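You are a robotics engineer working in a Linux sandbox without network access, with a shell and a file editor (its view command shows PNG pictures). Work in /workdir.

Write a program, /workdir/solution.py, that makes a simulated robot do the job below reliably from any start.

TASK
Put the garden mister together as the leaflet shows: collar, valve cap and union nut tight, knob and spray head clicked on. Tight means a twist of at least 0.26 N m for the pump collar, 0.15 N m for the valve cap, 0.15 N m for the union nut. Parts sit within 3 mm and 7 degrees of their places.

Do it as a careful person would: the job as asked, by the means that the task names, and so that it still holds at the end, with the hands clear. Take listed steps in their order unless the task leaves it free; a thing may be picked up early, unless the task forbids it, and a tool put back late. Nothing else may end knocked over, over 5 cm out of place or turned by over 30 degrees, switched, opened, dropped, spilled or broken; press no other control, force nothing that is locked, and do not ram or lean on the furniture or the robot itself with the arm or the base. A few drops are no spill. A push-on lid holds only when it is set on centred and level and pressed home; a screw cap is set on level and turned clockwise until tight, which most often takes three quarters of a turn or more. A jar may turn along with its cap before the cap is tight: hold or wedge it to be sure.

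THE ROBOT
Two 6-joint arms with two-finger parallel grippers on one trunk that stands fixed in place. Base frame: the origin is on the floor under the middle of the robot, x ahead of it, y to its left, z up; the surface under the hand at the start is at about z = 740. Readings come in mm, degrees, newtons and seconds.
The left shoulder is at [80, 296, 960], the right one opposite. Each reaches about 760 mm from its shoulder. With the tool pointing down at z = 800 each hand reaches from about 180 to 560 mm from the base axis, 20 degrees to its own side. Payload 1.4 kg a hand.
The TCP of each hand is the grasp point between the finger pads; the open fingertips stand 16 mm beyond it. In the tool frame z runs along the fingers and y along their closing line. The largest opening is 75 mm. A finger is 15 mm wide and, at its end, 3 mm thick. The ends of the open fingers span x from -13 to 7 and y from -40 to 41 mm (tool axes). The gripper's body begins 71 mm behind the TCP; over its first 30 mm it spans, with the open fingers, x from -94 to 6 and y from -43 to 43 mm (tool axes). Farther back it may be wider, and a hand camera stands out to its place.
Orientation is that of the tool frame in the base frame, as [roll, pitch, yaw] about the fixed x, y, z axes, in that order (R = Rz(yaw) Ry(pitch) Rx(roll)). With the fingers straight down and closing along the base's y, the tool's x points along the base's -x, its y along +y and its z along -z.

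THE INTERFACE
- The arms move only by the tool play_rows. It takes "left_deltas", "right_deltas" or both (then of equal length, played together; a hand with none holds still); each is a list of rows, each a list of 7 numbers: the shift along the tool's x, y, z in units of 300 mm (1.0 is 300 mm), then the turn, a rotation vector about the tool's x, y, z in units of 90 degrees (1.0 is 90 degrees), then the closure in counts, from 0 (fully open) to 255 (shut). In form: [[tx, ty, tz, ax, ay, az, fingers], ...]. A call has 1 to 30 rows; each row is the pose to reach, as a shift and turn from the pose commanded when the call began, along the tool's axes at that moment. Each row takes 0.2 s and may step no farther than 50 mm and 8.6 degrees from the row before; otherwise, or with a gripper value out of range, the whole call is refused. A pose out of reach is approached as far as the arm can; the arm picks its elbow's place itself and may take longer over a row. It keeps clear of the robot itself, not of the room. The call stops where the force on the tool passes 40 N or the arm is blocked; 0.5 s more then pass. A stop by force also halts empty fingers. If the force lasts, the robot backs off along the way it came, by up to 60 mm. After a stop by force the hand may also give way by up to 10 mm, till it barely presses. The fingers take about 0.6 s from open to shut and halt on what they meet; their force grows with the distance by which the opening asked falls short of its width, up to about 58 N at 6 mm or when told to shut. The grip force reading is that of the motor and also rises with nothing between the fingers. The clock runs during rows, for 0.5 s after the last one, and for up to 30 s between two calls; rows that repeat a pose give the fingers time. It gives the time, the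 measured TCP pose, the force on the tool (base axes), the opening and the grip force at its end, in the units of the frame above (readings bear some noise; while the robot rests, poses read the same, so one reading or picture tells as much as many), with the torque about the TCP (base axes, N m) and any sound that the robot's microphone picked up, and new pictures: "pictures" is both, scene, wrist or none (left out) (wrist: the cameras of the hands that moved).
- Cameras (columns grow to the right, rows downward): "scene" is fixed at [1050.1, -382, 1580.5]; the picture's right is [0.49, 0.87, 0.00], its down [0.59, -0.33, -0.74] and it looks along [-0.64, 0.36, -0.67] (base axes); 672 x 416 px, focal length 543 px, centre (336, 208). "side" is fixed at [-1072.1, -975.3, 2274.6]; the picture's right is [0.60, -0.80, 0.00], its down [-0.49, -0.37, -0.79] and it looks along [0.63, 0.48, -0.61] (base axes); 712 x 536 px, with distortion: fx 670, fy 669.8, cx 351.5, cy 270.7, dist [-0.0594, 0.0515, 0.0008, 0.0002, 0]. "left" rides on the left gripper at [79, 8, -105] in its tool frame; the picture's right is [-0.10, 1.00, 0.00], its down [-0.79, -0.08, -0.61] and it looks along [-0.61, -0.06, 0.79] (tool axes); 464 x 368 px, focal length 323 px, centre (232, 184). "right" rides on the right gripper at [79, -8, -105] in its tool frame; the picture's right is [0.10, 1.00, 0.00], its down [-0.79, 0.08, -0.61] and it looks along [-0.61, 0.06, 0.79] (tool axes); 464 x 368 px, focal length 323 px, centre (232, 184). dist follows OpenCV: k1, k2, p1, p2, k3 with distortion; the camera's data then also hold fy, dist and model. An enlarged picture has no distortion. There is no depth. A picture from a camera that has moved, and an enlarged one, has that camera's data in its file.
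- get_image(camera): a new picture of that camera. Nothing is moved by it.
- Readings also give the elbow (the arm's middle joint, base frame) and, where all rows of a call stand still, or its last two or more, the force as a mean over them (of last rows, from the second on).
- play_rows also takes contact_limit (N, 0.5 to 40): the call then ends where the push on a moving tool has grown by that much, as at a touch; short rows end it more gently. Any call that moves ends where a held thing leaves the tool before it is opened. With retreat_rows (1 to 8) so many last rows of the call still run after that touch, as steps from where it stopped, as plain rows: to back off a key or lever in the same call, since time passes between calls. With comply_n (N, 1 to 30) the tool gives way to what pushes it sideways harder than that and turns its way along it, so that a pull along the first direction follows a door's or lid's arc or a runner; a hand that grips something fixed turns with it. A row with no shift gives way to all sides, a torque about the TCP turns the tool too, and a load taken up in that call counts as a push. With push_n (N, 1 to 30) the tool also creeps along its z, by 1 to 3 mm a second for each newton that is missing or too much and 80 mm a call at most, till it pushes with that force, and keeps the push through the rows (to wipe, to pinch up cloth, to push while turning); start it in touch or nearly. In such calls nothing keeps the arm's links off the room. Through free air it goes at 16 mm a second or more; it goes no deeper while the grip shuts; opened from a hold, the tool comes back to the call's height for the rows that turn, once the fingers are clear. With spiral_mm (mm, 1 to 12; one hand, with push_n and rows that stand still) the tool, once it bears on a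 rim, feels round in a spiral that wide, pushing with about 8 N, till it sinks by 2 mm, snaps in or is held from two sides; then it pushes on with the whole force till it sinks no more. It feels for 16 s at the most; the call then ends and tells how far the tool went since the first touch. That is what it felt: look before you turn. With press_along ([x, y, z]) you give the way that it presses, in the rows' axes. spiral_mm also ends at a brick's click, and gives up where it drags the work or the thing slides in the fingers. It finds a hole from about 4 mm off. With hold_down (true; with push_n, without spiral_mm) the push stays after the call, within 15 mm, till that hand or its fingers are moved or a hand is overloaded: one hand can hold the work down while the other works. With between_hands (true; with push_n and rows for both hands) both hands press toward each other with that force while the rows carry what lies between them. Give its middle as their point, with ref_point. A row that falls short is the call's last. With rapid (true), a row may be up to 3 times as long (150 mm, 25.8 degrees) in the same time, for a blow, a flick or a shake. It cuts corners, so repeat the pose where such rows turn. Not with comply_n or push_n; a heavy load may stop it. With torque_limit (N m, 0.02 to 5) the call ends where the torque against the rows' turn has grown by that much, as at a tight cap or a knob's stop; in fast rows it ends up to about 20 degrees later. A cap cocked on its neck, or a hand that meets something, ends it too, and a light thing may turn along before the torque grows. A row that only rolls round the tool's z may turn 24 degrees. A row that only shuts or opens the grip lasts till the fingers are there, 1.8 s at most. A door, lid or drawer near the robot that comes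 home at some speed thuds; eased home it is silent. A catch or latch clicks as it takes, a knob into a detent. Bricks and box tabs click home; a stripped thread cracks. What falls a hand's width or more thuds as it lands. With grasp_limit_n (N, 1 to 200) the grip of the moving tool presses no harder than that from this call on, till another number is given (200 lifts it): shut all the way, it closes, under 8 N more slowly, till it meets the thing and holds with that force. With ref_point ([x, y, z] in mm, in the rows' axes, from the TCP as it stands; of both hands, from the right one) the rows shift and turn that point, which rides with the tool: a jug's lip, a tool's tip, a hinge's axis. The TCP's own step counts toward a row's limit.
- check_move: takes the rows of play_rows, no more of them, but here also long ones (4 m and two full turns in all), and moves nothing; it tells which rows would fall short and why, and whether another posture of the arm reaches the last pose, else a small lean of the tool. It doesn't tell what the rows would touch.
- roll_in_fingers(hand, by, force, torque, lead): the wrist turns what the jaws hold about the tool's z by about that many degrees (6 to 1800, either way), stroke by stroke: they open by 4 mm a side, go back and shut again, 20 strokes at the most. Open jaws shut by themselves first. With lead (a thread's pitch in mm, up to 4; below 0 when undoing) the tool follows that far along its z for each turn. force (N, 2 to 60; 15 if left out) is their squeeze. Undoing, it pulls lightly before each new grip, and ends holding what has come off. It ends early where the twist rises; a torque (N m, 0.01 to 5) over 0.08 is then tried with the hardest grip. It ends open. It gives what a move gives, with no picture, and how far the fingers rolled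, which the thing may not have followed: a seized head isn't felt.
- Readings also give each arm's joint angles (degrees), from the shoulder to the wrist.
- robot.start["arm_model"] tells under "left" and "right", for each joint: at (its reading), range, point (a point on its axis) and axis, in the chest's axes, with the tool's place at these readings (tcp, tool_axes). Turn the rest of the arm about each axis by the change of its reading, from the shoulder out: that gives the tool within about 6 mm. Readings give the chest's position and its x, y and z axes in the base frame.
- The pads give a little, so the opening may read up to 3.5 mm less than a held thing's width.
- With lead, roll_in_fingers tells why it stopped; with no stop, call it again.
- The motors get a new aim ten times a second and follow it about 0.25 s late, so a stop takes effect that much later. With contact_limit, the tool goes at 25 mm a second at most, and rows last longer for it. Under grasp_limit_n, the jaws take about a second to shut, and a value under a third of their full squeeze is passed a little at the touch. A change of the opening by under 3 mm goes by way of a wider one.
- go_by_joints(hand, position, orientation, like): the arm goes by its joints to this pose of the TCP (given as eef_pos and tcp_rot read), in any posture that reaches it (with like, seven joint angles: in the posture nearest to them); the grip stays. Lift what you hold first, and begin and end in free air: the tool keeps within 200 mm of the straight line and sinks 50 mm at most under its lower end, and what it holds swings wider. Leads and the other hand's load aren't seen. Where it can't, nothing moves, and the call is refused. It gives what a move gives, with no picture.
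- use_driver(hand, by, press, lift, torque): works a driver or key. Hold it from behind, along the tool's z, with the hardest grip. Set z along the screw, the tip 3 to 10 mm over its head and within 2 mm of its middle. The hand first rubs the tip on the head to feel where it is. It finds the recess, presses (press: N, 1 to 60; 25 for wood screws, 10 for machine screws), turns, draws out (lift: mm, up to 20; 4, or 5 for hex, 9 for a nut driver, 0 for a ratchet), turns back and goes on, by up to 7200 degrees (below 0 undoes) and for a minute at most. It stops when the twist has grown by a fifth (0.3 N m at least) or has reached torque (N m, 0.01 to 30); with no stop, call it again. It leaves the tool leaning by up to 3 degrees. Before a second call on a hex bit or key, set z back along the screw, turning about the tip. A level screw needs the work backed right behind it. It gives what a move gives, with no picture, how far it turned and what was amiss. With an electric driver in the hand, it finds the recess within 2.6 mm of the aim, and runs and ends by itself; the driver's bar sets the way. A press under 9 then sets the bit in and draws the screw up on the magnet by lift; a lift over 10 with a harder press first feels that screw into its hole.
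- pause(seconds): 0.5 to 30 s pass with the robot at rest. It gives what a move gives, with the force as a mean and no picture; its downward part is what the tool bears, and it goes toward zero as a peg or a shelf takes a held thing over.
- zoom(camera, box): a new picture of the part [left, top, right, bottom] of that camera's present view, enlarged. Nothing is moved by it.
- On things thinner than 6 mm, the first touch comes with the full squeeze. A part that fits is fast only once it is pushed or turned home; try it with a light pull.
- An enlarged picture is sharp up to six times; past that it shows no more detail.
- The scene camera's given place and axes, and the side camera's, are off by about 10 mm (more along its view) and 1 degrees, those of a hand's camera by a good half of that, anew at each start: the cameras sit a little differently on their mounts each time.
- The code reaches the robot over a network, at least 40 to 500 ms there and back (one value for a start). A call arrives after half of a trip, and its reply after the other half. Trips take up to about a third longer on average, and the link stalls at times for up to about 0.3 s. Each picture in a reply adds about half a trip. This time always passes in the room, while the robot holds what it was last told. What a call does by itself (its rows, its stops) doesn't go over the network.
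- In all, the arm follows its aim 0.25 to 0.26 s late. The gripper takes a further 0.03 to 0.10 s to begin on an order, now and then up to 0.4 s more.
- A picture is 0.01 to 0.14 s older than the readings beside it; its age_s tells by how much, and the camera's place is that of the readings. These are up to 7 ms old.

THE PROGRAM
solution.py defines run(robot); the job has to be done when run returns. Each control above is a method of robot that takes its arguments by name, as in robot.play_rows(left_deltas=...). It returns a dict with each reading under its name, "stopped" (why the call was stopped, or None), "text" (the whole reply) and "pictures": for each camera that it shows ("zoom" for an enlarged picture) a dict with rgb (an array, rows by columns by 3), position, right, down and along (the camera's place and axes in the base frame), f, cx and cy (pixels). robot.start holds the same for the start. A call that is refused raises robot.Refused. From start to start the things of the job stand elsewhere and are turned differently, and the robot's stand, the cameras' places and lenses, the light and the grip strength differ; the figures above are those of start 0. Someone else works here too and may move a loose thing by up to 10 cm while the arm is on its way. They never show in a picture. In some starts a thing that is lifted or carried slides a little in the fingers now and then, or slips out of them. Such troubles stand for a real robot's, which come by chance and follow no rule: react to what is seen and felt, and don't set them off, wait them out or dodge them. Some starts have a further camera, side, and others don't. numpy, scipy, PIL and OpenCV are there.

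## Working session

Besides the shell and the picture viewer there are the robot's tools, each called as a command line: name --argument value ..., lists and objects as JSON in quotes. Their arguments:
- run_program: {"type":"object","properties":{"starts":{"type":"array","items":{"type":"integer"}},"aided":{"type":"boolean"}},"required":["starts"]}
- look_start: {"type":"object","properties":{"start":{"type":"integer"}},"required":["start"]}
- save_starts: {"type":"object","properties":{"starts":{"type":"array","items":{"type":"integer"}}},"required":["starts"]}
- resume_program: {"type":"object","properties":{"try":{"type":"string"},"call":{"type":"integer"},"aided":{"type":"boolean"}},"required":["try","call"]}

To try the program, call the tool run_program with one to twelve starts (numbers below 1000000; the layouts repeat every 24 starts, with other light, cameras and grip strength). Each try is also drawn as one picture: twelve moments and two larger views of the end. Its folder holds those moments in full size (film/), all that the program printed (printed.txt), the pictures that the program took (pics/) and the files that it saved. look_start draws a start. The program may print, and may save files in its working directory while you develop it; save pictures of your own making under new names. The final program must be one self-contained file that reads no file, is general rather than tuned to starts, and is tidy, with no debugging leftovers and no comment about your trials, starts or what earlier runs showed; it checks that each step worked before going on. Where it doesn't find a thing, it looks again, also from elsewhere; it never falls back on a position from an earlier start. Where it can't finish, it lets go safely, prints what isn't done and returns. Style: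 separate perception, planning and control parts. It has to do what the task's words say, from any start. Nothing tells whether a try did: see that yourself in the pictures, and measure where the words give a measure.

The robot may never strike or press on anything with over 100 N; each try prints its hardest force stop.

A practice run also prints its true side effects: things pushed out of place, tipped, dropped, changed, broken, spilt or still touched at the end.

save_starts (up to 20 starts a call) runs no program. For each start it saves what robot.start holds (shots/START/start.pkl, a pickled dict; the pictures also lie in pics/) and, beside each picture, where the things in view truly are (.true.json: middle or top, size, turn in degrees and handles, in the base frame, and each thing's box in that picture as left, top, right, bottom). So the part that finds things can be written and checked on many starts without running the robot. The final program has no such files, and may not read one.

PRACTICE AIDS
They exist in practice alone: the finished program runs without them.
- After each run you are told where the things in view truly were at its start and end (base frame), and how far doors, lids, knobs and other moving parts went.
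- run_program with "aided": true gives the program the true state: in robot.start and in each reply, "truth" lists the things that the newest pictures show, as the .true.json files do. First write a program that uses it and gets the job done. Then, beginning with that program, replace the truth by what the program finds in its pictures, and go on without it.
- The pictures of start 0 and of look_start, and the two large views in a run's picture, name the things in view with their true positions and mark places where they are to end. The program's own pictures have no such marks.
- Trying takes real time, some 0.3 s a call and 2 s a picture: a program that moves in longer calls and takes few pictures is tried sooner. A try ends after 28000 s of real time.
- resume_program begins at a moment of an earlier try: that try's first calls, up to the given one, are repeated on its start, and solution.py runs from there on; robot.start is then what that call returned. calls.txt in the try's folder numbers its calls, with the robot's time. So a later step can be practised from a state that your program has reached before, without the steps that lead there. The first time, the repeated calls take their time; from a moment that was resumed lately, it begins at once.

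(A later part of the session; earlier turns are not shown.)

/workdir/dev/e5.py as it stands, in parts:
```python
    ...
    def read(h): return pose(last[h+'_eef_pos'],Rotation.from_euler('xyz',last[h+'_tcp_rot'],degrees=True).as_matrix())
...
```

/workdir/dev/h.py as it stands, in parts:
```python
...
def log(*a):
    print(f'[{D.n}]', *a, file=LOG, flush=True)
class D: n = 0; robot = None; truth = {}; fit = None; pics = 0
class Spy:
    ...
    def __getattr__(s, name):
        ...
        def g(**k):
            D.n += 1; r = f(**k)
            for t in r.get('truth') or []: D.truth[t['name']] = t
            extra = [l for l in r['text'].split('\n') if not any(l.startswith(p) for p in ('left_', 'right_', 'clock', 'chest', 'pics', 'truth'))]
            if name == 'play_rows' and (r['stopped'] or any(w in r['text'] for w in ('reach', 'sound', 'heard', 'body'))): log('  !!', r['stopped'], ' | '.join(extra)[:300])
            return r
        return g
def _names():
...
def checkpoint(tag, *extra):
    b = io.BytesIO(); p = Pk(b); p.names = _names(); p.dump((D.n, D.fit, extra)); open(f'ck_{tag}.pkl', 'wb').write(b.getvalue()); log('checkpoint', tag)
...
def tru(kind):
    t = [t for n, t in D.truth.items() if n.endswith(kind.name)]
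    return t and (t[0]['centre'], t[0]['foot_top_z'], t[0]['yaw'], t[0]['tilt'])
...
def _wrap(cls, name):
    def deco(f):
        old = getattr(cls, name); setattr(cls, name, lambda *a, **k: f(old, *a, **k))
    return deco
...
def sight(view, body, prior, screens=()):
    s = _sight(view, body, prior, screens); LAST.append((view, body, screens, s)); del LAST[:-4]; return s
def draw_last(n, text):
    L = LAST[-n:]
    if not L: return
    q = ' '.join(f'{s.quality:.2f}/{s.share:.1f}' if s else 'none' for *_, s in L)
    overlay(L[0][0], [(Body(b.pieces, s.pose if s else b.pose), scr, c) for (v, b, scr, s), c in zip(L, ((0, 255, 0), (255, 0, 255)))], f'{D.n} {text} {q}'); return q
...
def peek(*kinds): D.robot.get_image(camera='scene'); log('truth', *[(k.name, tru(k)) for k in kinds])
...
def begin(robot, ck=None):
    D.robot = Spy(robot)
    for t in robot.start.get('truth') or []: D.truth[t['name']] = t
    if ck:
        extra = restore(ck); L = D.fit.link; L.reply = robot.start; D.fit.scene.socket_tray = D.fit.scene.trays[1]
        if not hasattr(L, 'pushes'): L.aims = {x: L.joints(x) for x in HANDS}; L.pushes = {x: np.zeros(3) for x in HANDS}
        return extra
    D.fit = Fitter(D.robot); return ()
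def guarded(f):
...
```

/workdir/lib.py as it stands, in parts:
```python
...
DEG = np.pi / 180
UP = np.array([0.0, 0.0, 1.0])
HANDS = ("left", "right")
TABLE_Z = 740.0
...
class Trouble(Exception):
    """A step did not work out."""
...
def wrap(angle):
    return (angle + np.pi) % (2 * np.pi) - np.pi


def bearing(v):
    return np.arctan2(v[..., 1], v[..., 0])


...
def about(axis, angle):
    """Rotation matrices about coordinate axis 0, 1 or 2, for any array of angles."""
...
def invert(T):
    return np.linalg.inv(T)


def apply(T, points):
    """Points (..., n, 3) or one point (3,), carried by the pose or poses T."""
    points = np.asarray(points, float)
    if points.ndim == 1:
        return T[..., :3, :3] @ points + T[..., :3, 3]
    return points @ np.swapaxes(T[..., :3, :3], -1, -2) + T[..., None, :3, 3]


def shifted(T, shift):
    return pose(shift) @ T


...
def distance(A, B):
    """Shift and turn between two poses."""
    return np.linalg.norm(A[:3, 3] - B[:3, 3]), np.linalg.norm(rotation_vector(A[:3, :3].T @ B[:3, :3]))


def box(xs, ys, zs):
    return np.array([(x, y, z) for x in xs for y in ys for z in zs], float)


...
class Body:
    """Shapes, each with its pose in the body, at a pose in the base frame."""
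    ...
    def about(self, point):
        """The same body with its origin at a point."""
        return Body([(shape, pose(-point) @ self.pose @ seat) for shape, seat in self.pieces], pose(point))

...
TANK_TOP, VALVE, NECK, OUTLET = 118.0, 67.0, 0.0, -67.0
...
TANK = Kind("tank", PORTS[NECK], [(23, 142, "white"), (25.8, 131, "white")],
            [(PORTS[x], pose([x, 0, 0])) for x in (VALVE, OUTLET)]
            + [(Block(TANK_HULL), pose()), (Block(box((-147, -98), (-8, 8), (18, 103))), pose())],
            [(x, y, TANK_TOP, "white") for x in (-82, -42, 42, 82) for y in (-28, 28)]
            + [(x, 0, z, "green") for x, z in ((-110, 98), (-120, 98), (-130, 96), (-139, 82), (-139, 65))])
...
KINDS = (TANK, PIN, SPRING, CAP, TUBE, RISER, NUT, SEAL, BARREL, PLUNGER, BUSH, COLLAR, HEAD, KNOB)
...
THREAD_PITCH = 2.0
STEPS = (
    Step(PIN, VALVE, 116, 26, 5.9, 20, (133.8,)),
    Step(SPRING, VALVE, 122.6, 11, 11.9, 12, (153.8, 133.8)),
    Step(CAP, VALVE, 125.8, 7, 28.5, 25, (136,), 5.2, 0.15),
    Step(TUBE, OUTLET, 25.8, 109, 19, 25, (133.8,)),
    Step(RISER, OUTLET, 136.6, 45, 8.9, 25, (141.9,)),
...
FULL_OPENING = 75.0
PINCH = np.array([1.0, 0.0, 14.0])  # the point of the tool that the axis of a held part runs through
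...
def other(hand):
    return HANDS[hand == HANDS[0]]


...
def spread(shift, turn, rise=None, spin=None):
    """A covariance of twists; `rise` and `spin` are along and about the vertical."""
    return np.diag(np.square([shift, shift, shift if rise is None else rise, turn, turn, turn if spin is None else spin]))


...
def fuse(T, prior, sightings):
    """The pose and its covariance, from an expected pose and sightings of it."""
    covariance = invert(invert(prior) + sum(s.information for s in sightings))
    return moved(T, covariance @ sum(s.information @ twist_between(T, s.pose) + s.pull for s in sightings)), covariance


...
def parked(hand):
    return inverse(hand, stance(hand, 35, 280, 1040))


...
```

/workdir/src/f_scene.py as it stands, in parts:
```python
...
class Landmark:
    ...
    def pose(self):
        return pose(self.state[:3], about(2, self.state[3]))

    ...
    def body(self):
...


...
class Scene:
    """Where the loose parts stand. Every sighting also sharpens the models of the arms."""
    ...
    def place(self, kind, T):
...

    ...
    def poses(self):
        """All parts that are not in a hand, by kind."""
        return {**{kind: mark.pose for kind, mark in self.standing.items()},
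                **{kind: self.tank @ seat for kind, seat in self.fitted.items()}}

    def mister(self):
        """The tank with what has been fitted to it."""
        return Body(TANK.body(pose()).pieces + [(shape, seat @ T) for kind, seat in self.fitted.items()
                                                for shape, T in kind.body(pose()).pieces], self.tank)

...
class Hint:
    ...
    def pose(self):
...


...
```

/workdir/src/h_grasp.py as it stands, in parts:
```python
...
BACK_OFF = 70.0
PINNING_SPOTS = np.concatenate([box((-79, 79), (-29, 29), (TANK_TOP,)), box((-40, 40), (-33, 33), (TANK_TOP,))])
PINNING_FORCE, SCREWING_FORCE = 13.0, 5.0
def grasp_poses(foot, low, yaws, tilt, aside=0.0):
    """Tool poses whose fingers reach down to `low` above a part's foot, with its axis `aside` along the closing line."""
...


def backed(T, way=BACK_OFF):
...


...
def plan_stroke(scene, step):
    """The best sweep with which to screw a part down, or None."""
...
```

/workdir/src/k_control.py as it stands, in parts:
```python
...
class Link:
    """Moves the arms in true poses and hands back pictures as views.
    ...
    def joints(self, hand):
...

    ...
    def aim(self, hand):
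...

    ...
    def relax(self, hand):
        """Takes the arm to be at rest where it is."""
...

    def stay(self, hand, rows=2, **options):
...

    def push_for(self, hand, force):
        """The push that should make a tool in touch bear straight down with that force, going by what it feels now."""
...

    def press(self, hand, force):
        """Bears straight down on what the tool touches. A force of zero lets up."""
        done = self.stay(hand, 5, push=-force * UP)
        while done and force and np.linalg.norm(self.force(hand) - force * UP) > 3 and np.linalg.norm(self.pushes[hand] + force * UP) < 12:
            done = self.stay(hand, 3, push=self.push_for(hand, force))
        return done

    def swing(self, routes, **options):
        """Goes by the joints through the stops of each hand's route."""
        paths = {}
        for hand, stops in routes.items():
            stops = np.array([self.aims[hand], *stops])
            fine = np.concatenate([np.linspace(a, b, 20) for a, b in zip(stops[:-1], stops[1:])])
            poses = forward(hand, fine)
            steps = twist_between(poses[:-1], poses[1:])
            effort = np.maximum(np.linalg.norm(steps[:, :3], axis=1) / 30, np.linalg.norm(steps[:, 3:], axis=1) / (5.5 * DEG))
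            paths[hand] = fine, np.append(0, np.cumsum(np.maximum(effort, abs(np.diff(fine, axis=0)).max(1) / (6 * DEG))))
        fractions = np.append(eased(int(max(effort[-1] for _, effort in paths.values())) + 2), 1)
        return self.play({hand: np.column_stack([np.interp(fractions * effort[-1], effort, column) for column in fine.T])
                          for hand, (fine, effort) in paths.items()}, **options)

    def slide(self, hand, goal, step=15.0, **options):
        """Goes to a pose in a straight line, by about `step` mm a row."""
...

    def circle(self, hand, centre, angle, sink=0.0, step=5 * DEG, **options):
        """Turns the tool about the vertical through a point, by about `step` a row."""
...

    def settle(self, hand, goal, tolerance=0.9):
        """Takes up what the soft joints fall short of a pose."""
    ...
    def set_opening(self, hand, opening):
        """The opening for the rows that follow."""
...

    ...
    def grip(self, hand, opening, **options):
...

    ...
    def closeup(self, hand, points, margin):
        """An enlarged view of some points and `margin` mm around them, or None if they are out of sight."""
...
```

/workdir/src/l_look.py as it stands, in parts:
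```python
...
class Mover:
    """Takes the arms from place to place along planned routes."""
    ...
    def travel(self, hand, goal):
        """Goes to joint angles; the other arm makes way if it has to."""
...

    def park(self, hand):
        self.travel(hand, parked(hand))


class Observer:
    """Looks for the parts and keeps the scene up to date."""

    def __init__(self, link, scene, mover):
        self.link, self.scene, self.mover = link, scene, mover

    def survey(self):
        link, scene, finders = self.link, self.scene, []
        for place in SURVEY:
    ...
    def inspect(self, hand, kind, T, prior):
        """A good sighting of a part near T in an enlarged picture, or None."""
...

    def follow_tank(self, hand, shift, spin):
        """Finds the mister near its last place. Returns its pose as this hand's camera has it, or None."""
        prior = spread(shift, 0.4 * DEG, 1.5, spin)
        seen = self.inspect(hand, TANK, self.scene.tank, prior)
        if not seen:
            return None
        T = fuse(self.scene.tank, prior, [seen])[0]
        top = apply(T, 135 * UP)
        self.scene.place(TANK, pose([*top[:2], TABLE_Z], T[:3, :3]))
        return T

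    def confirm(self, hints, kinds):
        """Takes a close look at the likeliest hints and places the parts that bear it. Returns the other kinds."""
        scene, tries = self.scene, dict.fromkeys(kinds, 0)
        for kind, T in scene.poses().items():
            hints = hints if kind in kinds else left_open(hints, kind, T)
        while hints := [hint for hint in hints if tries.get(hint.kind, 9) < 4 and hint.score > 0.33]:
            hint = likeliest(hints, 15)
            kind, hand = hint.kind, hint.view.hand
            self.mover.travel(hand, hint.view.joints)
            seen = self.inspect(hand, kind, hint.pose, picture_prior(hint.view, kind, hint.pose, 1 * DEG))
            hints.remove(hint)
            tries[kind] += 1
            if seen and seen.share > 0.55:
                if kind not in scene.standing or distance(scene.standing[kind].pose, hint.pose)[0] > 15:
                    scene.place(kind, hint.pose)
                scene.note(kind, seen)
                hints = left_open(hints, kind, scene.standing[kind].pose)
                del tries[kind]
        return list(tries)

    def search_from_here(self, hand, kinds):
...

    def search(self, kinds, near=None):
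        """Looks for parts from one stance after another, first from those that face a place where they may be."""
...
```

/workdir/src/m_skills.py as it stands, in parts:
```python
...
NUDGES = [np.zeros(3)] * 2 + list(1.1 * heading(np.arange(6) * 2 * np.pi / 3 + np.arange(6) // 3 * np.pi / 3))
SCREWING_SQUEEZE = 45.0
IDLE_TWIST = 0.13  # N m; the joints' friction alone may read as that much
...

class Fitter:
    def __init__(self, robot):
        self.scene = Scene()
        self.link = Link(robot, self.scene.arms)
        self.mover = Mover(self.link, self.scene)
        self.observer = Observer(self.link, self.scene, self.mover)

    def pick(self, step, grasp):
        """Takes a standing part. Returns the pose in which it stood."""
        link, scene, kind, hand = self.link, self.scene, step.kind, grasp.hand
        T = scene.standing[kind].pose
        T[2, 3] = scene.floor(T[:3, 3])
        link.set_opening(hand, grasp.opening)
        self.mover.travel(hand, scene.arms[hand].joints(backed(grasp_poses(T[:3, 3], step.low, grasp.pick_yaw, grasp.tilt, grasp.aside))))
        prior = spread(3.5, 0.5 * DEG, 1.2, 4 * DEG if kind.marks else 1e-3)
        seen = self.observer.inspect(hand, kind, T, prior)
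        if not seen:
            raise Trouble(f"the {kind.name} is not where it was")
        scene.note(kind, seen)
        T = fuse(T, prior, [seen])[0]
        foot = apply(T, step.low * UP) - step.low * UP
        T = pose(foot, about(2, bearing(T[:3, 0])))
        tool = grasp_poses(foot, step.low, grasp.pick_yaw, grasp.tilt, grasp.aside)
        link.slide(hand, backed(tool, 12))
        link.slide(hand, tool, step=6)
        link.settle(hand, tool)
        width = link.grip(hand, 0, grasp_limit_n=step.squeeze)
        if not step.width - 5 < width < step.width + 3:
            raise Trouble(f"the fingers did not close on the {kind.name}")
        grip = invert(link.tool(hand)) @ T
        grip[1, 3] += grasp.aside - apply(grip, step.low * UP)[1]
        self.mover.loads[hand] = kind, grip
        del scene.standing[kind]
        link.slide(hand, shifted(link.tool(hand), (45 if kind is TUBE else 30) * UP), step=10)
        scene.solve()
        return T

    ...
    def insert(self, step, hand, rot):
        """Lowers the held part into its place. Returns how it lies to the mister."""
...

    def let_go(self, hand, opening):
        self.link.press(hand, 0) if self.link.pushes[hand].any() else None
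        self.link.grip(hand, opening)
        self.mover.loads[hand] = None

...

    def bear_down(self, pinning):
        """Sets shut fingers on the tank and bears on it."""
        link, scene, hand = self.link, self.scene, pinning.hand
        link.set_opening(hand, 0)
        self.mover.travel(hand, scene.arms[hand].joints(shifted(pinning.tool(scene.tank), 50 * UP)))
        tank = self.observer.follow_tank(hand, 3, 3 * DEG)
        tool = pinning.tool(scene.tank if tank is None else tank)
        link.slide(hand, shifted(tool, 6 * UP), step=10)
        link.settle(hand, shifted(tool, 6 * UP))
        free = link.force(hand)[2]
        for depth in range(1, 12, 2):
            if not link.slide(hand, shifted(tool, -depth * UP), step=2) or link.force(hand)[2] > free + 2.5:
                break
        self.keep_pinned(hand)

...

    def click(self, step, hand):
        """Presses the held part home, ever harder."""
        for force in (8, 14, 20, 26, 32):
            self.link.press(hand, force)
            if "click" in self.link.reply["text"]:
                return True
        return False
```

```bash
cd /workdir
python3 - <<'E'
p='src/m_skills.py'; s=open(p).read()
i=s.index('    def bear_down(self, pinning):')
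s=s[:i]+'''    def click(self, step, hand):
        """Presses the held part home, ever harder."""
        for force in (8, 14, 20, 26, 32):
            self.link.press(hand, force)
            if "click" in self.link.reply["text"]:
                return True
        return False
'''
i=s.index('SCREWING_SQUEEZE'); j=s.index('class Fitter')
s=s[:i]+'\n\n'+s[j:]
s=s.replace('''    def __init__(self, robot):
        self.scene = Scene()
        self.link = Link(robot, self.scene.arms)
        self.mover = Mover(self.link, self.scene)
        self.observer = Observer(self.link, self.scene, self.mover)
''','''    def __init__(self, observer):
        self.observer, self.link, self.scene, self.mover = observer, observer.link, observer.scene, observer.mover
''')
i=s.index('    def let_go(self'); j=s.index('    def click(')
s=s[:i]+s[j:]
s=s.replace('''            raise Trouble(f"the {kind.name} is not where it was")''','''            del scene.standing[kind]
            self.observer.search(self.observer.search_from_here(hand, [kind]), T[:3, 3])
            raise Trouble(f"the {kind.name} is not where it was")''')
open(p,'w').write(s)

p='src/l_look.py'; s=open(p).read()
s=s.replace('''    def park(self, hand):
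        self.travel(hand, parked(hand))
''','''    def park(self, hand):
        self.travel(hand, parked(hand))

    def let_go(self, hand, opening):
        if self.link.pushes[hand].any():
            self.link.press(hand, 0)
        self.link.grip(hand, opening)
        self.loads[hand] = None

    def withdraw(self, hand):
        self.link.slide(hand, backed(self.link.aim(hand)))
''')
i=s.index('    def follow_tank('); j=s.index('    def confirm(')
s=s[:i]+'''    def follow_tank(self, hand):
        """Finds the mister near its last place. Returns its pose as this hand's camera has it, or None."""
        for prior in (spread(4, 0.4 * DEG, 1.5, 3 * DEG), spread(9, 0.4 * DEG, 1.5, 5 * DEG)):
            if seen := self.inspect(hand, TANK, self.scene.tank, prior):
                T = fuse(self.scene.tank, prior, [seen])[0]
                self.scene.place(TANK, pose([*apply(T, 135 * UP)[:2], TABLE_Z], T[:3, :3]))
                return T
        return None

    def find_on_mister(self, hand, step, above_seat):
        """The pose on the tank of a part that should be about so far above its seat, or None if it does not show there."""
        tank = self.follow_tank(hand)
        if tank is None:
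            return None
        kind, T, prior = step.kind, tank @ step.place(above_seat), spread(0.9, 0.7 * DEG, 3, 6 * DEG if step.kind.marks else 1e-3)
        rest = Body(self.scene.mister(without=kind).pieces, tank)
        points = apply(T, kind.cloud)
        view = self.link.closeup(hand, points[points[:, 2] > TABLE_Z + TANK_TOP + 10], 8)
        seen = view and sight(view, kind.body(T), prior, [rest])
        return invert(tank) @ fuse(T, prior, [seen])[0] if seen and seen.quality > 0.4 * kind.clarity else None

'''+s[j:]
open(p,'w').write(s)

p='src/f_scene.py'; s=open(p).read()
s=s.replace('''    def mister(self):''','''    def mister(self, without=None):''')
s=s.replace('''for kind, seat in self.fitted.items()
                                                for shape, T in''','''for kind, seat in self.fitted.items() if kind is not without
                                                for shape, T in''')
open(p,'w').write(s)

p='src/k_control.py'; s=open(p).read()
i=s.index('    def press(self'); j=s.index('    def swing(')
s=s[:i]+'''    def press(self, hand, force):
        """Bears straight down on what the tool touches; a force of zero lets up. Returns whether the tool found a hold."""
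        for push in range(5):
            if not self.stay(hand, 3 if push else 5, push=self.push_for(hand, force) if push else -force * UP):
                return False
            if distance(self.tool(hand), self.aim(hand))[0] > 12:
                self.stay(hand, 5, push=np.zeros(3))
                return False
            if not force or np.linalg.norm(self.force(hand) - force * UP) < 3:
                break
        return True

'''+s[j:]
open(p,'w').write(s)

p='src/h_grasp.py'; s=open(p).read()
s=s.replace("box((-79, 79), (-29, 29), (TANK_TOP,)), box((-40, 40), (-33, 33), (TANK_TOP,))","box((-73, 73), (-28, 28), (TANK_TOP,)), box((-42, 42), (-31, 31), (TANK_TOP,))")
open(p,'w').write(s)
E
cat > src/n_screw.py <<'E'


# ======================================================================================
# Control: screwing
# ======================================================================================

SCREWING_SQUEEZE = 45.0
IDLE_TWIST = 0.13  # N m; the joints' friction alone may read as that much


def is_tight(step, twists):
    """Whether the twists felt in a row of small steps show a part to be safely tight."""
    return bool(twists) and (twists[-1] > 2.2 * step.twist or len(twists) > 8 and min(twists[-8:]) > step.twist + 0.08)


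class Screwer:
    """One hand pins the tank to the table; the other turns a part down its thread, stroke by stroke."""

    def __init__(self, observer):
        self.observer, self.link, self.scene, self.mover = observer, observer.link, observer.scene, observer.mover

    def locate_tank(self, hand):
        tank = self.observer.follow_tank(hand)
        if tank is None:
            raise Trouble("the tank does not show where it was")
        return tank

    def pin(self, pinning):
        link, scene, hand = self.link, self.scene, pinning.hand
        link.set_opening(hand, 0)
        self.mover.travel(hand, scene.arms[hand].joints(shifted(pinning.tool(scene.tank), 50 * UP)))
        tool = pinning.tool(self.locate_tank(hand))
        link.slide(hand, shifted(tool, 6 * UP), step=10)
        link.settle(hand, shifted(tool, 6 * UP))
        free = link.force(hand)[2]
        for depth in range(1, 12, 2):
            if not link.slide(hand, shifted(tool, -depth * UP), step=2) or link.force(hand)[2] > free + 2.5:
                break
        link.relax(hand)
        self.keep_pinned(hand)

    def keep_pinned(self, hand):
        """Presses anew if a stop has ended the push."""
        link = self.link
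        if distance(link.tool(hand), link.aim(hand))[0] > 12:
            raise Trouble("the hand slid off the tank")
        if link.force(hand)[2] < 0.5 * PINNING_FORCE:
            link.relax(hand)
            if not link.press(hand, PINNING_FORCE):
                raise Trouble("the hand finds no hold on the tank")

    def turn(self, step, stroke, twists):
        """Turns the gripped part clockwise through a stroke, in small steps once it resists.

        Returns how far it turned, and the twists that were felt since it began to resist.
        """
        link, hand, start = self.link, stroke.hand, self.link.tool(stroke.hand)
        centre = apply(start, PINCH)

        def done():
            return -wrap(bearing(link.tool(hand)[:3, 1]) - bearing(start[:3, 1]))

        link.press(hand, SCREWING_FORCE)
        while (left := stroke.first_yaw - stroke.last_yaw - done()) > 2 * DEG and not is_tight(step, twists):
            angle = min(2.5 * DEG if twists else 45 * DEG, left)
            whole = link.circle(hand, centre, -angle, THREAD_PITCH * angle / (2 * np.pi), 3 * DEG,
                                push=link.push_for(hand, SCREWING_FORCE), torque_limit=2.0 if twists else 0.2)
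            twist = link.twist(hand, centre)
            if not whole and not link.reply["stopped"]:
                break
            self.keep_pinned(other(hand))
            if not whole:
                link.press(hand, SCREWING_FORCE)
            if twists or twist > IDLE_TWIST or not whole:
                twists = twists + [twist]
            if len(twists) > 4 and max(twists[-4:]) < IDLE_TWIST:
                twists = []
        return done(), twists

    def screw(self, step):
        link, scene, kind = self.link, self.scene, step.kind
        stroke = plan_stroke(scene, step)
        if not stroke:
            raise Trouble(f"no hand can turn the {kind.name}")
        hand, opening, total, twists = stroke.hand, min(step.width + 12, FULL_OPENING), 0.0, []

        def tool_at(tank):
            return grasp_poses(apply(tank, scene.fitted[kind][:3, 3]), step.low, stroke.first_yaw, stroke.tilt)

        self.mover.park(hand)
        self.pin(stroke.pinning)
        link.set_opening(hand, opening)
        self.mover.travel(hand, scene.arms[hand].joints(backed(tool_at(scene.tank))))
        while not is_tight(step, twists):
            if total > 6 * 2 * np.pi:
                raise Trouble(f"the {kind.name} does not get tight")
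            tool = tool_at(self.locate_tank(hand))
            link.slide(hand, tool, step=10)
            link.settle(hand, tool)
            if not step.width - 5 < link.grip(hand, 0, grasp_limit_n=SCREWING_SQUEEZE) < step.width + 3:
                raise Trouble(f"the fingers did not close on the {kind.name}")
            self.keep_pinned(other(hand))
            angle, twists = self.turn(step, stroke, twists)
            self.mover.let_go(hand, opening)
            total += angle
            height = scene.fitted[kind][2, 3] - THREAD_PITCH * angle / (2 * np.pi)
            scene.fitted[kind] = step.place(max(height - step.seat, 0))
            if not is_tight(step, twists):
                link.circle(hand, apply(link.aim(hand), PINCH), angle, step=7 * DEG)
        self.mover.withdraw(hand)
        seat = self.observer.find_on_mister(hand, step, 0)
        self.mover.park(hand)
        link.press(other(hand), 0)
        link.slide(other(hand), shifted(link.aim(other(hand)), 50 * UP))
        return total, seat
E
cat > src/p_job.py <<'E'


# ======================================================================================
# The job
# ======================================================================================


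class Job:
    def __init__(self, robot):
        self.scene = Scene()
        self.link = Link(robot, self.scene.arms)
        self.mover = Mover(self.link, self.scene)
        self.observer = Observer(self.link, self.scene, self.mover)
        self.fitter, self.screwer = Fitter(self.observer), Screwer(self.observer)

    def fit(self, step):
        scene, kind = self.scene, step.kind
        grasp = plan_grasp(scene, step)
        if not grasp:
            raise Trouble(f"no hand can take the {kind.name}")
        hand = grasp.hand
        T = self.fitter.pick(step, grasp)
        self.fitter.insert(step, hand, about(2, grasp.place_yaw - grasp.pick_yaw) @ T[:3, :3])
        if step.rest and not step.twist:
            self.fitter.click(step, hand)
        self.mover.let_go(hand, step.width + 9)
        self.mover.withdraw(hand)
        scene.fitted[kind] = step.place(step.rest if step.twist else 0)
        self.observer.find_on_mister(hand, step, step.rest if step.twist else 0)
E
python3 - <<'E'
p='dev/h.py'; s=open(p).read()
s=s.replace("            for t in r.get('truth') or []: D.truth[t['name']] = t\n            extra","""            for t in r.get('truth') or []:
                o = D.truth.get(t['name']); D.truth[t['name']] = t
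                if o and 'centre' in t and np.linalg.norm(np.subtract(o['centre'], t['centre'])) > 5 and not (D.step and t['name'].endswith(D.step.kind.name) and any(D.fit.mover.loads.values())):
                    log('MOVED', t['name'], o['centre'], '->', t['centre'], 'tilt', t.get('tilt'))
            extra""")
s=s.replace("class D: n = 0;","class D: step = None; n = 0;")
s=s.replace("D.fit = Fitter(D.robot)","D.fit = Job(D.robot)")
s=s.replace("; D.fit.scene.socket_tray = D.fit.scene.trays[1]","")
s=s.replace("""' | '.join(extra)[:300])""","""[l[:150] for l in extra if 'allow a turn' not in l and 'stopped in' not in l])""")
s+='''@_wrap(Observer, 'find_on_mister')
def _(old, s, hand, step, up):
    LAST.clear(); r = old(s, hand, step, up); q = draw_last(1, 'seat'); t = tru(step.kind)
    log('SEAT', step.kind.name, q, None if r is None else (r[:3, 3] - step.place()[:3, 3]), 'true', t and t[1][0] - 740 - step.seat, t and t[3], '' if r is None or not step.kind.marks else (round(bearing(r[:3, 0]) / DEG), t[2] - tru(TANK)[2])); return r
@_wrap(Screwer, 'turn')
def _(old, s, step, stroke, c):
    r = old(s, step, stroke, c); log(' turned', round(r[0] / DEG), np.round(r[1], 2).tolist(), 'pin', s.link.force(other(stroke.hand)), tru(step.kind)); return r
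@_wrap(Link, 'press')
def _(old, s, hand, force):
    r = old(s, hand, force)
    if force > 6: log('  press', hand, force, r, s.force(hand), s.tool(hand)[:3, 3])
    return r
_pg = plan_grasp
def plan_grasp(scene, step):
    g = _pg(scene, step); log('=====', step.kind.name, g and (g.hand, round(g.tilt / DEG), round(float(g.score), 1))); return g
'''
open(p,'w').write(s)
E
cat > dev/x1.py <<'E'
@guarded
def run(robot):
    begin(robot); f=D.fit; t=time.time()
    f.observer.survey(); checkpoint('survey'); log('missing',[k.name for k in KINDS if k not in f.scene.standing])
    for st in STEPS:
        D.step=st
        for k in range(3):
            try: f.fit(st); break
            except Trouble as e:
                log('TROUBLE',e,tru(st.kind))
                if 'not where' not in str(e) or st.kind not in f.scene.standing:
                    peek(st.kind,TANK)
                    if 'no hand' in str(e): break
                    print(e); return
        if st.twist and st.kind in f.scene.fitted: log('screwed',f.screwer.screw(st)[0]/DEG)
        checkpoint(st.kind.name.split()[-1])
    for h in HANDS: f.mover.park(h)
    log('END',time.time()-t)
E
./build.sh dev/h.py dev/x1.py
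```

```text
(no output)
```

run_program --starts '[2,3,5,7]' --aided true

```text
start 2: the program ran to its end; ended at 207 s after 147 calls; force stops 0; side effects: mister tank is still touched; mister spring is still touched; picture: runs/030_start2/film.png
truly, at the start (base frame, mm): garden mister tank middle [518.0, -31.0, 811.0], turned -85.0 degrees; neck seal middle [551.0, 233.0, 748.0], turned 152.0 degrees; pump barrel middle [433.0, 473.0, 790.0], turned -135.0 degrees; pump plunger middle [391.0, 303.0, 811.0], turned 125.0 degrees; guide bush middle [336.0, -40.0, 752.0], turned -175.0 degrees; valve pin middle [358.0, -111.0, 759.0], turned -105.0 degrees; valve spring middle [385.0, -36.0, 750.0], turned 85.0 degrees; dip tube middle [585.0, -270.0, 802.0], turned -90.0 degrees; riser pipe middle [472.0, -188.0, 777.0], turned 29.0 degrees; pump collar middle [353.0, 61.0, 755.0], turned 77.0 degrees; pump knob middle [306.0, 327.0, 755.0], turned 17.0 degrees; valve cap middle [679.0, -488.0, 751.0], turned 5.0 degrees; union nut middle [482.0, -420.0, 757.0], turned 58.0 degrees; spray head middle [537.0, -416.0, 759.0], turned -157.0 degrees; parts tray middle [485.0, -340.0, 757.0], turned -90.0 degrees; parts tray middle [485.0, 290.0, 746.0], turned -90.0 degrees
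truly, at the end (base frame, mm): garden mister tank middle [518.0, -31.0, 811.0], turned -85.0 degrees; neck seal middle [551.0, 233.0, 748.0], turned 152.0 degrees; pump barrel middle [433.0, 473.0, 790.0], turned -135.0 degrees; pump plunger middle [391.0, 303.0, 811.0], turned 125.0 degrees; guide bush middle [336.0, -40.0, 752.0], turned -175.0 degrees; valve pin middle [526.0, -125.0, 875.0], turned -115.0 degrees; valve spring middle [527.0, -125.0, 880.0], turned 0.0 degrees; dip tube middle [585.0, -270.0, 802.0], turned -90.0 degrees; riser pipe middle [472.0, -188.0, 777.0], turned 29.0 degrees; pump collar middle [353.0, 61.0, 755.0], turned 77.0 degrees; pump knob middle [306.0, 327.0, 755.0], turned 17.0 degrees; valve cap middle [679.0, -488.0, 751.0], turned 5.0 degrees; union nut middle [482.0, -420.0, 757.0], turned 58.0 degrees; spray head middle [537.0, -416.0, 759.0], turned -157.0 degrees; parts tray middle [485.0, -340.0, 757.0], turned -90.0 degrees; garden mister leaflet middle [805.0, -18.0, 873.0], turned -101.0 degrees
the valve spring does not go down to its seat

start 3: the program ran to its end; ended at 251 s after 173 calls; force stops 0; side effects: mister tank is still touched; mister spring is still touched; picture: runs/030_start3/film.png
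truly, at the start (base frame, mm): garden mister tank middle [504.0, 45.0, 811.0], turned 98.0 degrees; neck seal middle [365.0, 228.0, 744.0], turned -113.0 degrees; pump barrel middle [338.0, 521.0, 794.0], turned 172.0 degrees; pump plunger middle [508.0, 470.0, 811.0], turned 96.0 degrees; guide bush middle [324.0, 33.0, 752.0], turned 166.0 degrees; valve pin middle [376.0, 154.0, 759.0], turned -47.0 degrees; valve spring middle [588.0, -222.0, 754.0], turned 118.0 degrees; dip tube middle [596.0, -182.0, 802.0], turned -92.0 degrees; riser pipe middle [480.0, -222.0, 781.0], turned -178.0 degrees; pump collar middle [364.0, 378.0, 759.0], turned 150.0 degrees; pump knob middle [504.0, 239.0, 755.0], turned 85.0 degrees; valve cap middle [293.0, -258.0, 751.0], turned 167.0 degrees; union nut middle [298.0, -59.0, 753.0], turned -103.0 degrees; spray head middle [526.0, -153.0, 759.0], turned 163.0 degrees; parts tray middle [494.0, -249.0, 757.0], turned -92.0 degrees; parts tray middle [477.0, 439.0, 746.0], turned -85.0 degrees
truly, at the end (base frame, mm): garden mister tank middle [504.0, 46.0, 811.0], turned 97.0 degrees; neck seal middle [365.0, 228.0, 744.0], turned -113.0 degrees; pump barrel middle [338.0, 521.0, 794.0], turned 172.0 degrees; pump plunger middle [508.0, 470.0, 811.0], turned 96.0 degrees; guide bush middle [324.0, 33.0, 752.0], turned 166.0 degrees; valve pin middle [493.0, 140.0, 875.0], turned 22.0 degrees; valve spring middle [493.0, 140.0, 877.0], turned 78.0 degrees; dip tube middle [596.0, -182.0, 802.0], turned -92.0 degrees; riser pipe middle [480.0, -222.0, 781.0], turned -178.0 degrees; pump collar middle [364.0, 378.0, 759.0], turned 150.0 degrees; pump knob middle [504.0, 239.0, 755.0], turned 85.0 degrees; valve cap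 middle [293.0, -258.0, 751.0], turned 167.0 degrees; union nut middle [298.0, -59.0, 753.0], turned -103.0 degrees; spray head middle [526.0, -153.0, 759.0], turned 163.0 degrees; parts tray middle [477.0, 439.0, 746.0], turned -85.0 degrees; garden mister leaflet middle [821.0, 27.0, 873.0], turned -95.0 degrees
the valve spring does not go down to its seat

start 5: the program ran to its end; ended at 234 s after 150 calls; force stops 0; side effects: mister spring is still touched; picture: runs/030_start5/film.png
truly, at the start (base frame, mm): garden mister tank middle [552.0, -38.0, 811.0], turned 74.0 degrees; neck seal middle [337.0, 277.0, 748.0], turned -16.0 degrees; pump barrel middle [615.0, 220.0, 794.0], turned -152.0 degrees; pump plunger middle [456.0, 299.0, 811.0], turned 176.0 degrees; guide bush middle [394.0, 22.0, 752.0], turned -152.0 degrees; valve pin middle [643.0, -506.0, 759.0], turned -40.0 degrees; valve spring middle [291.0, -270.0, 750.0], turned -66.0 degrees; dip tube middle [585.0, -270.0, 802.0], turned -90.0 degrees; riser pipe middle [469.0, -223.0, 781.0], turned -166.0 degrees; pump collar middle [515.0, 393.0, 759.0], turned 64.0 degrees; pump knob middle [461.0, 188.0, 759.0], turned -16.0 degrees; valve cap middle [378.0, -52.0, 751.0], turned -44.0 degrees; union nut middle [548.0, -324.0, 757.0], turned 173.0 degrees; spray head middle [406.0, -397.0, 759.0], turned 117.0 degrees; parts tray middle [485.0, -340.0, 757.0], turned -90.0 degrees; parts tray middle [473.0, 297.0, 746.0], turned -90.0 degrees
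truly, at the end (base frame, mm): garden mister tank middle [554.0, -40.0, 811.0], turned 71.0 degrees; neck seal middle [337.0, 277.0, 748.0], turned -16.0 degrees; pump barrel middle [615.0, 220.0, 794.0], turned -152.0 degrees; pump plunger middle [456.0, 299.0, 811.0], turned 176.0 degrees; guide bush middle [394.0, 22.0, 752.0], turned -152.0 degrees; valve pin middle [585.0, 49.0, 875.0], turned 12.0 degrees; valve spring middle [584.0, 49.0, 880.0], turned -54.0 degrees; dip tube middle [585.0, -270.0, 802.0], turned -90.0 degrees; riser pipe middle [469.0, -223.0, 781.0], turned -166.0 degrees; pump collar middle [515.0, 393.0, 759.0], turned 64.0 degrees; pump knob middle [461.0, 188.0, 759.0], turned -16.0 degrees; valve cap middle [378.0, -52.0, 751.0], turned -44.0 degrees; union nut middle [548.0, -324.0, 757.0], turned 173.0 degrees; spray head middle [406.0, -397.0, 759.0], turned 117.0 degrees; garden mister leaflet middle [788.0, 74.0, 873.0], turned -82.0 degrees; parts tray middle [473.0, 297.0, 746.0], turned -90.0 degrees
the valve spring does not go down to its seat

start 7: the program ran to its end; ended at 236 s after 127 calls; force stops 0; side effects: mister tank is still touched; mister spring is still touched; picture: runs/030_start7/film.png
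truly, at the start (base frame, mm): garden mister tank middle [532.0, 22.0, 811.0], turned -172.0 degrees; neck seal middle [329.0, 62.0, 744.0], turned -148.0 degrees; pump barrel middle [587.0, 220.0, 790.0], turned 3.0 degrees; pump plunger middle [299.0, 196.0, 808.0], turned -19.0 degrees; guide bush middle [492.0, 504.0, 756.0], turned -39.0 degrees; valve pin middle [374.0, -330.0, 763.0], turned -33.0 degrees; valve spring middle [439.0, -417.0, 750.0], turned 93.0 degrees; dip tube middle [574.0, -152.0, 802.0], turned -88.0 degrees; riser pipe middle [305.0, -15.0, 777.0], turned 80.0 degrees; pump collar middle [366.0, 427.0, 759.0], turned -111.0 degrees; pump knob middle [570.0, 523.0, 759.0], turned 13.0 degrees; valve cap middle [561.0, -251.0, 755.0], turned 95.0 degrees; union nut middle [539.0, -325.0, 757.0], turned -168.0 degrees; spray head middle [448.0, -324.0, 759.0], turned 116.0 degrees; parts tray middle [482.0, 405.0, 746.0], turned -88.0 degrees; parts tray middle [476.0, -226.0, 757.0], turned -88.0 degrees
truly, at the end (base frame, mm): garden mister tank middle [531.0, 22.0, 811.0], turned -172.0 degrees; neck seal middle [329.0, 62.0, 744.0], turned -148.0 degrees; pump barrel middle [587.0, 220.0, 790.0], turned 3.0 degrees; pump plunger middle [299.0, 196.0, 808.0], turned -19.0 degrees; guide bush middle [492.0, 504.0, 756.0], turned -39.0 degrees; valve pin middle [438.0, 8.0, 875.0], turned 26.0 degrees; valve spring middle [438.0, 8.0, 875.0], turned 133.0 degrees; dip tube middle [574.0, -152.0, 802.0], turned -88.0 degrees; riser pipe middle [305.0, -15.0, 777.0], turned 80.0 degrees; pump collar middle [366.0, 427.0, 759.0], turned -111.0 degrees; pump knob middle [570.0, 523.0, 759.0], turned 13.0 degrees; valve cap middle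 [561.0, -251.0, 755.0], turned 95.0 degrees; union nut middle [539.0, -325.0, 757.0], turned -168.0 degrees; spray head middle [448.0, -324.0, 759.0], turned 116.0 degrees; parts tray middle [476.0, -226.0, 757.0], turned -88.0 degrees; garden mister leaflet middle [805.0, 84.0, 873.0], turned -91.0 degrees
the valve spring does not go down to its seat
```

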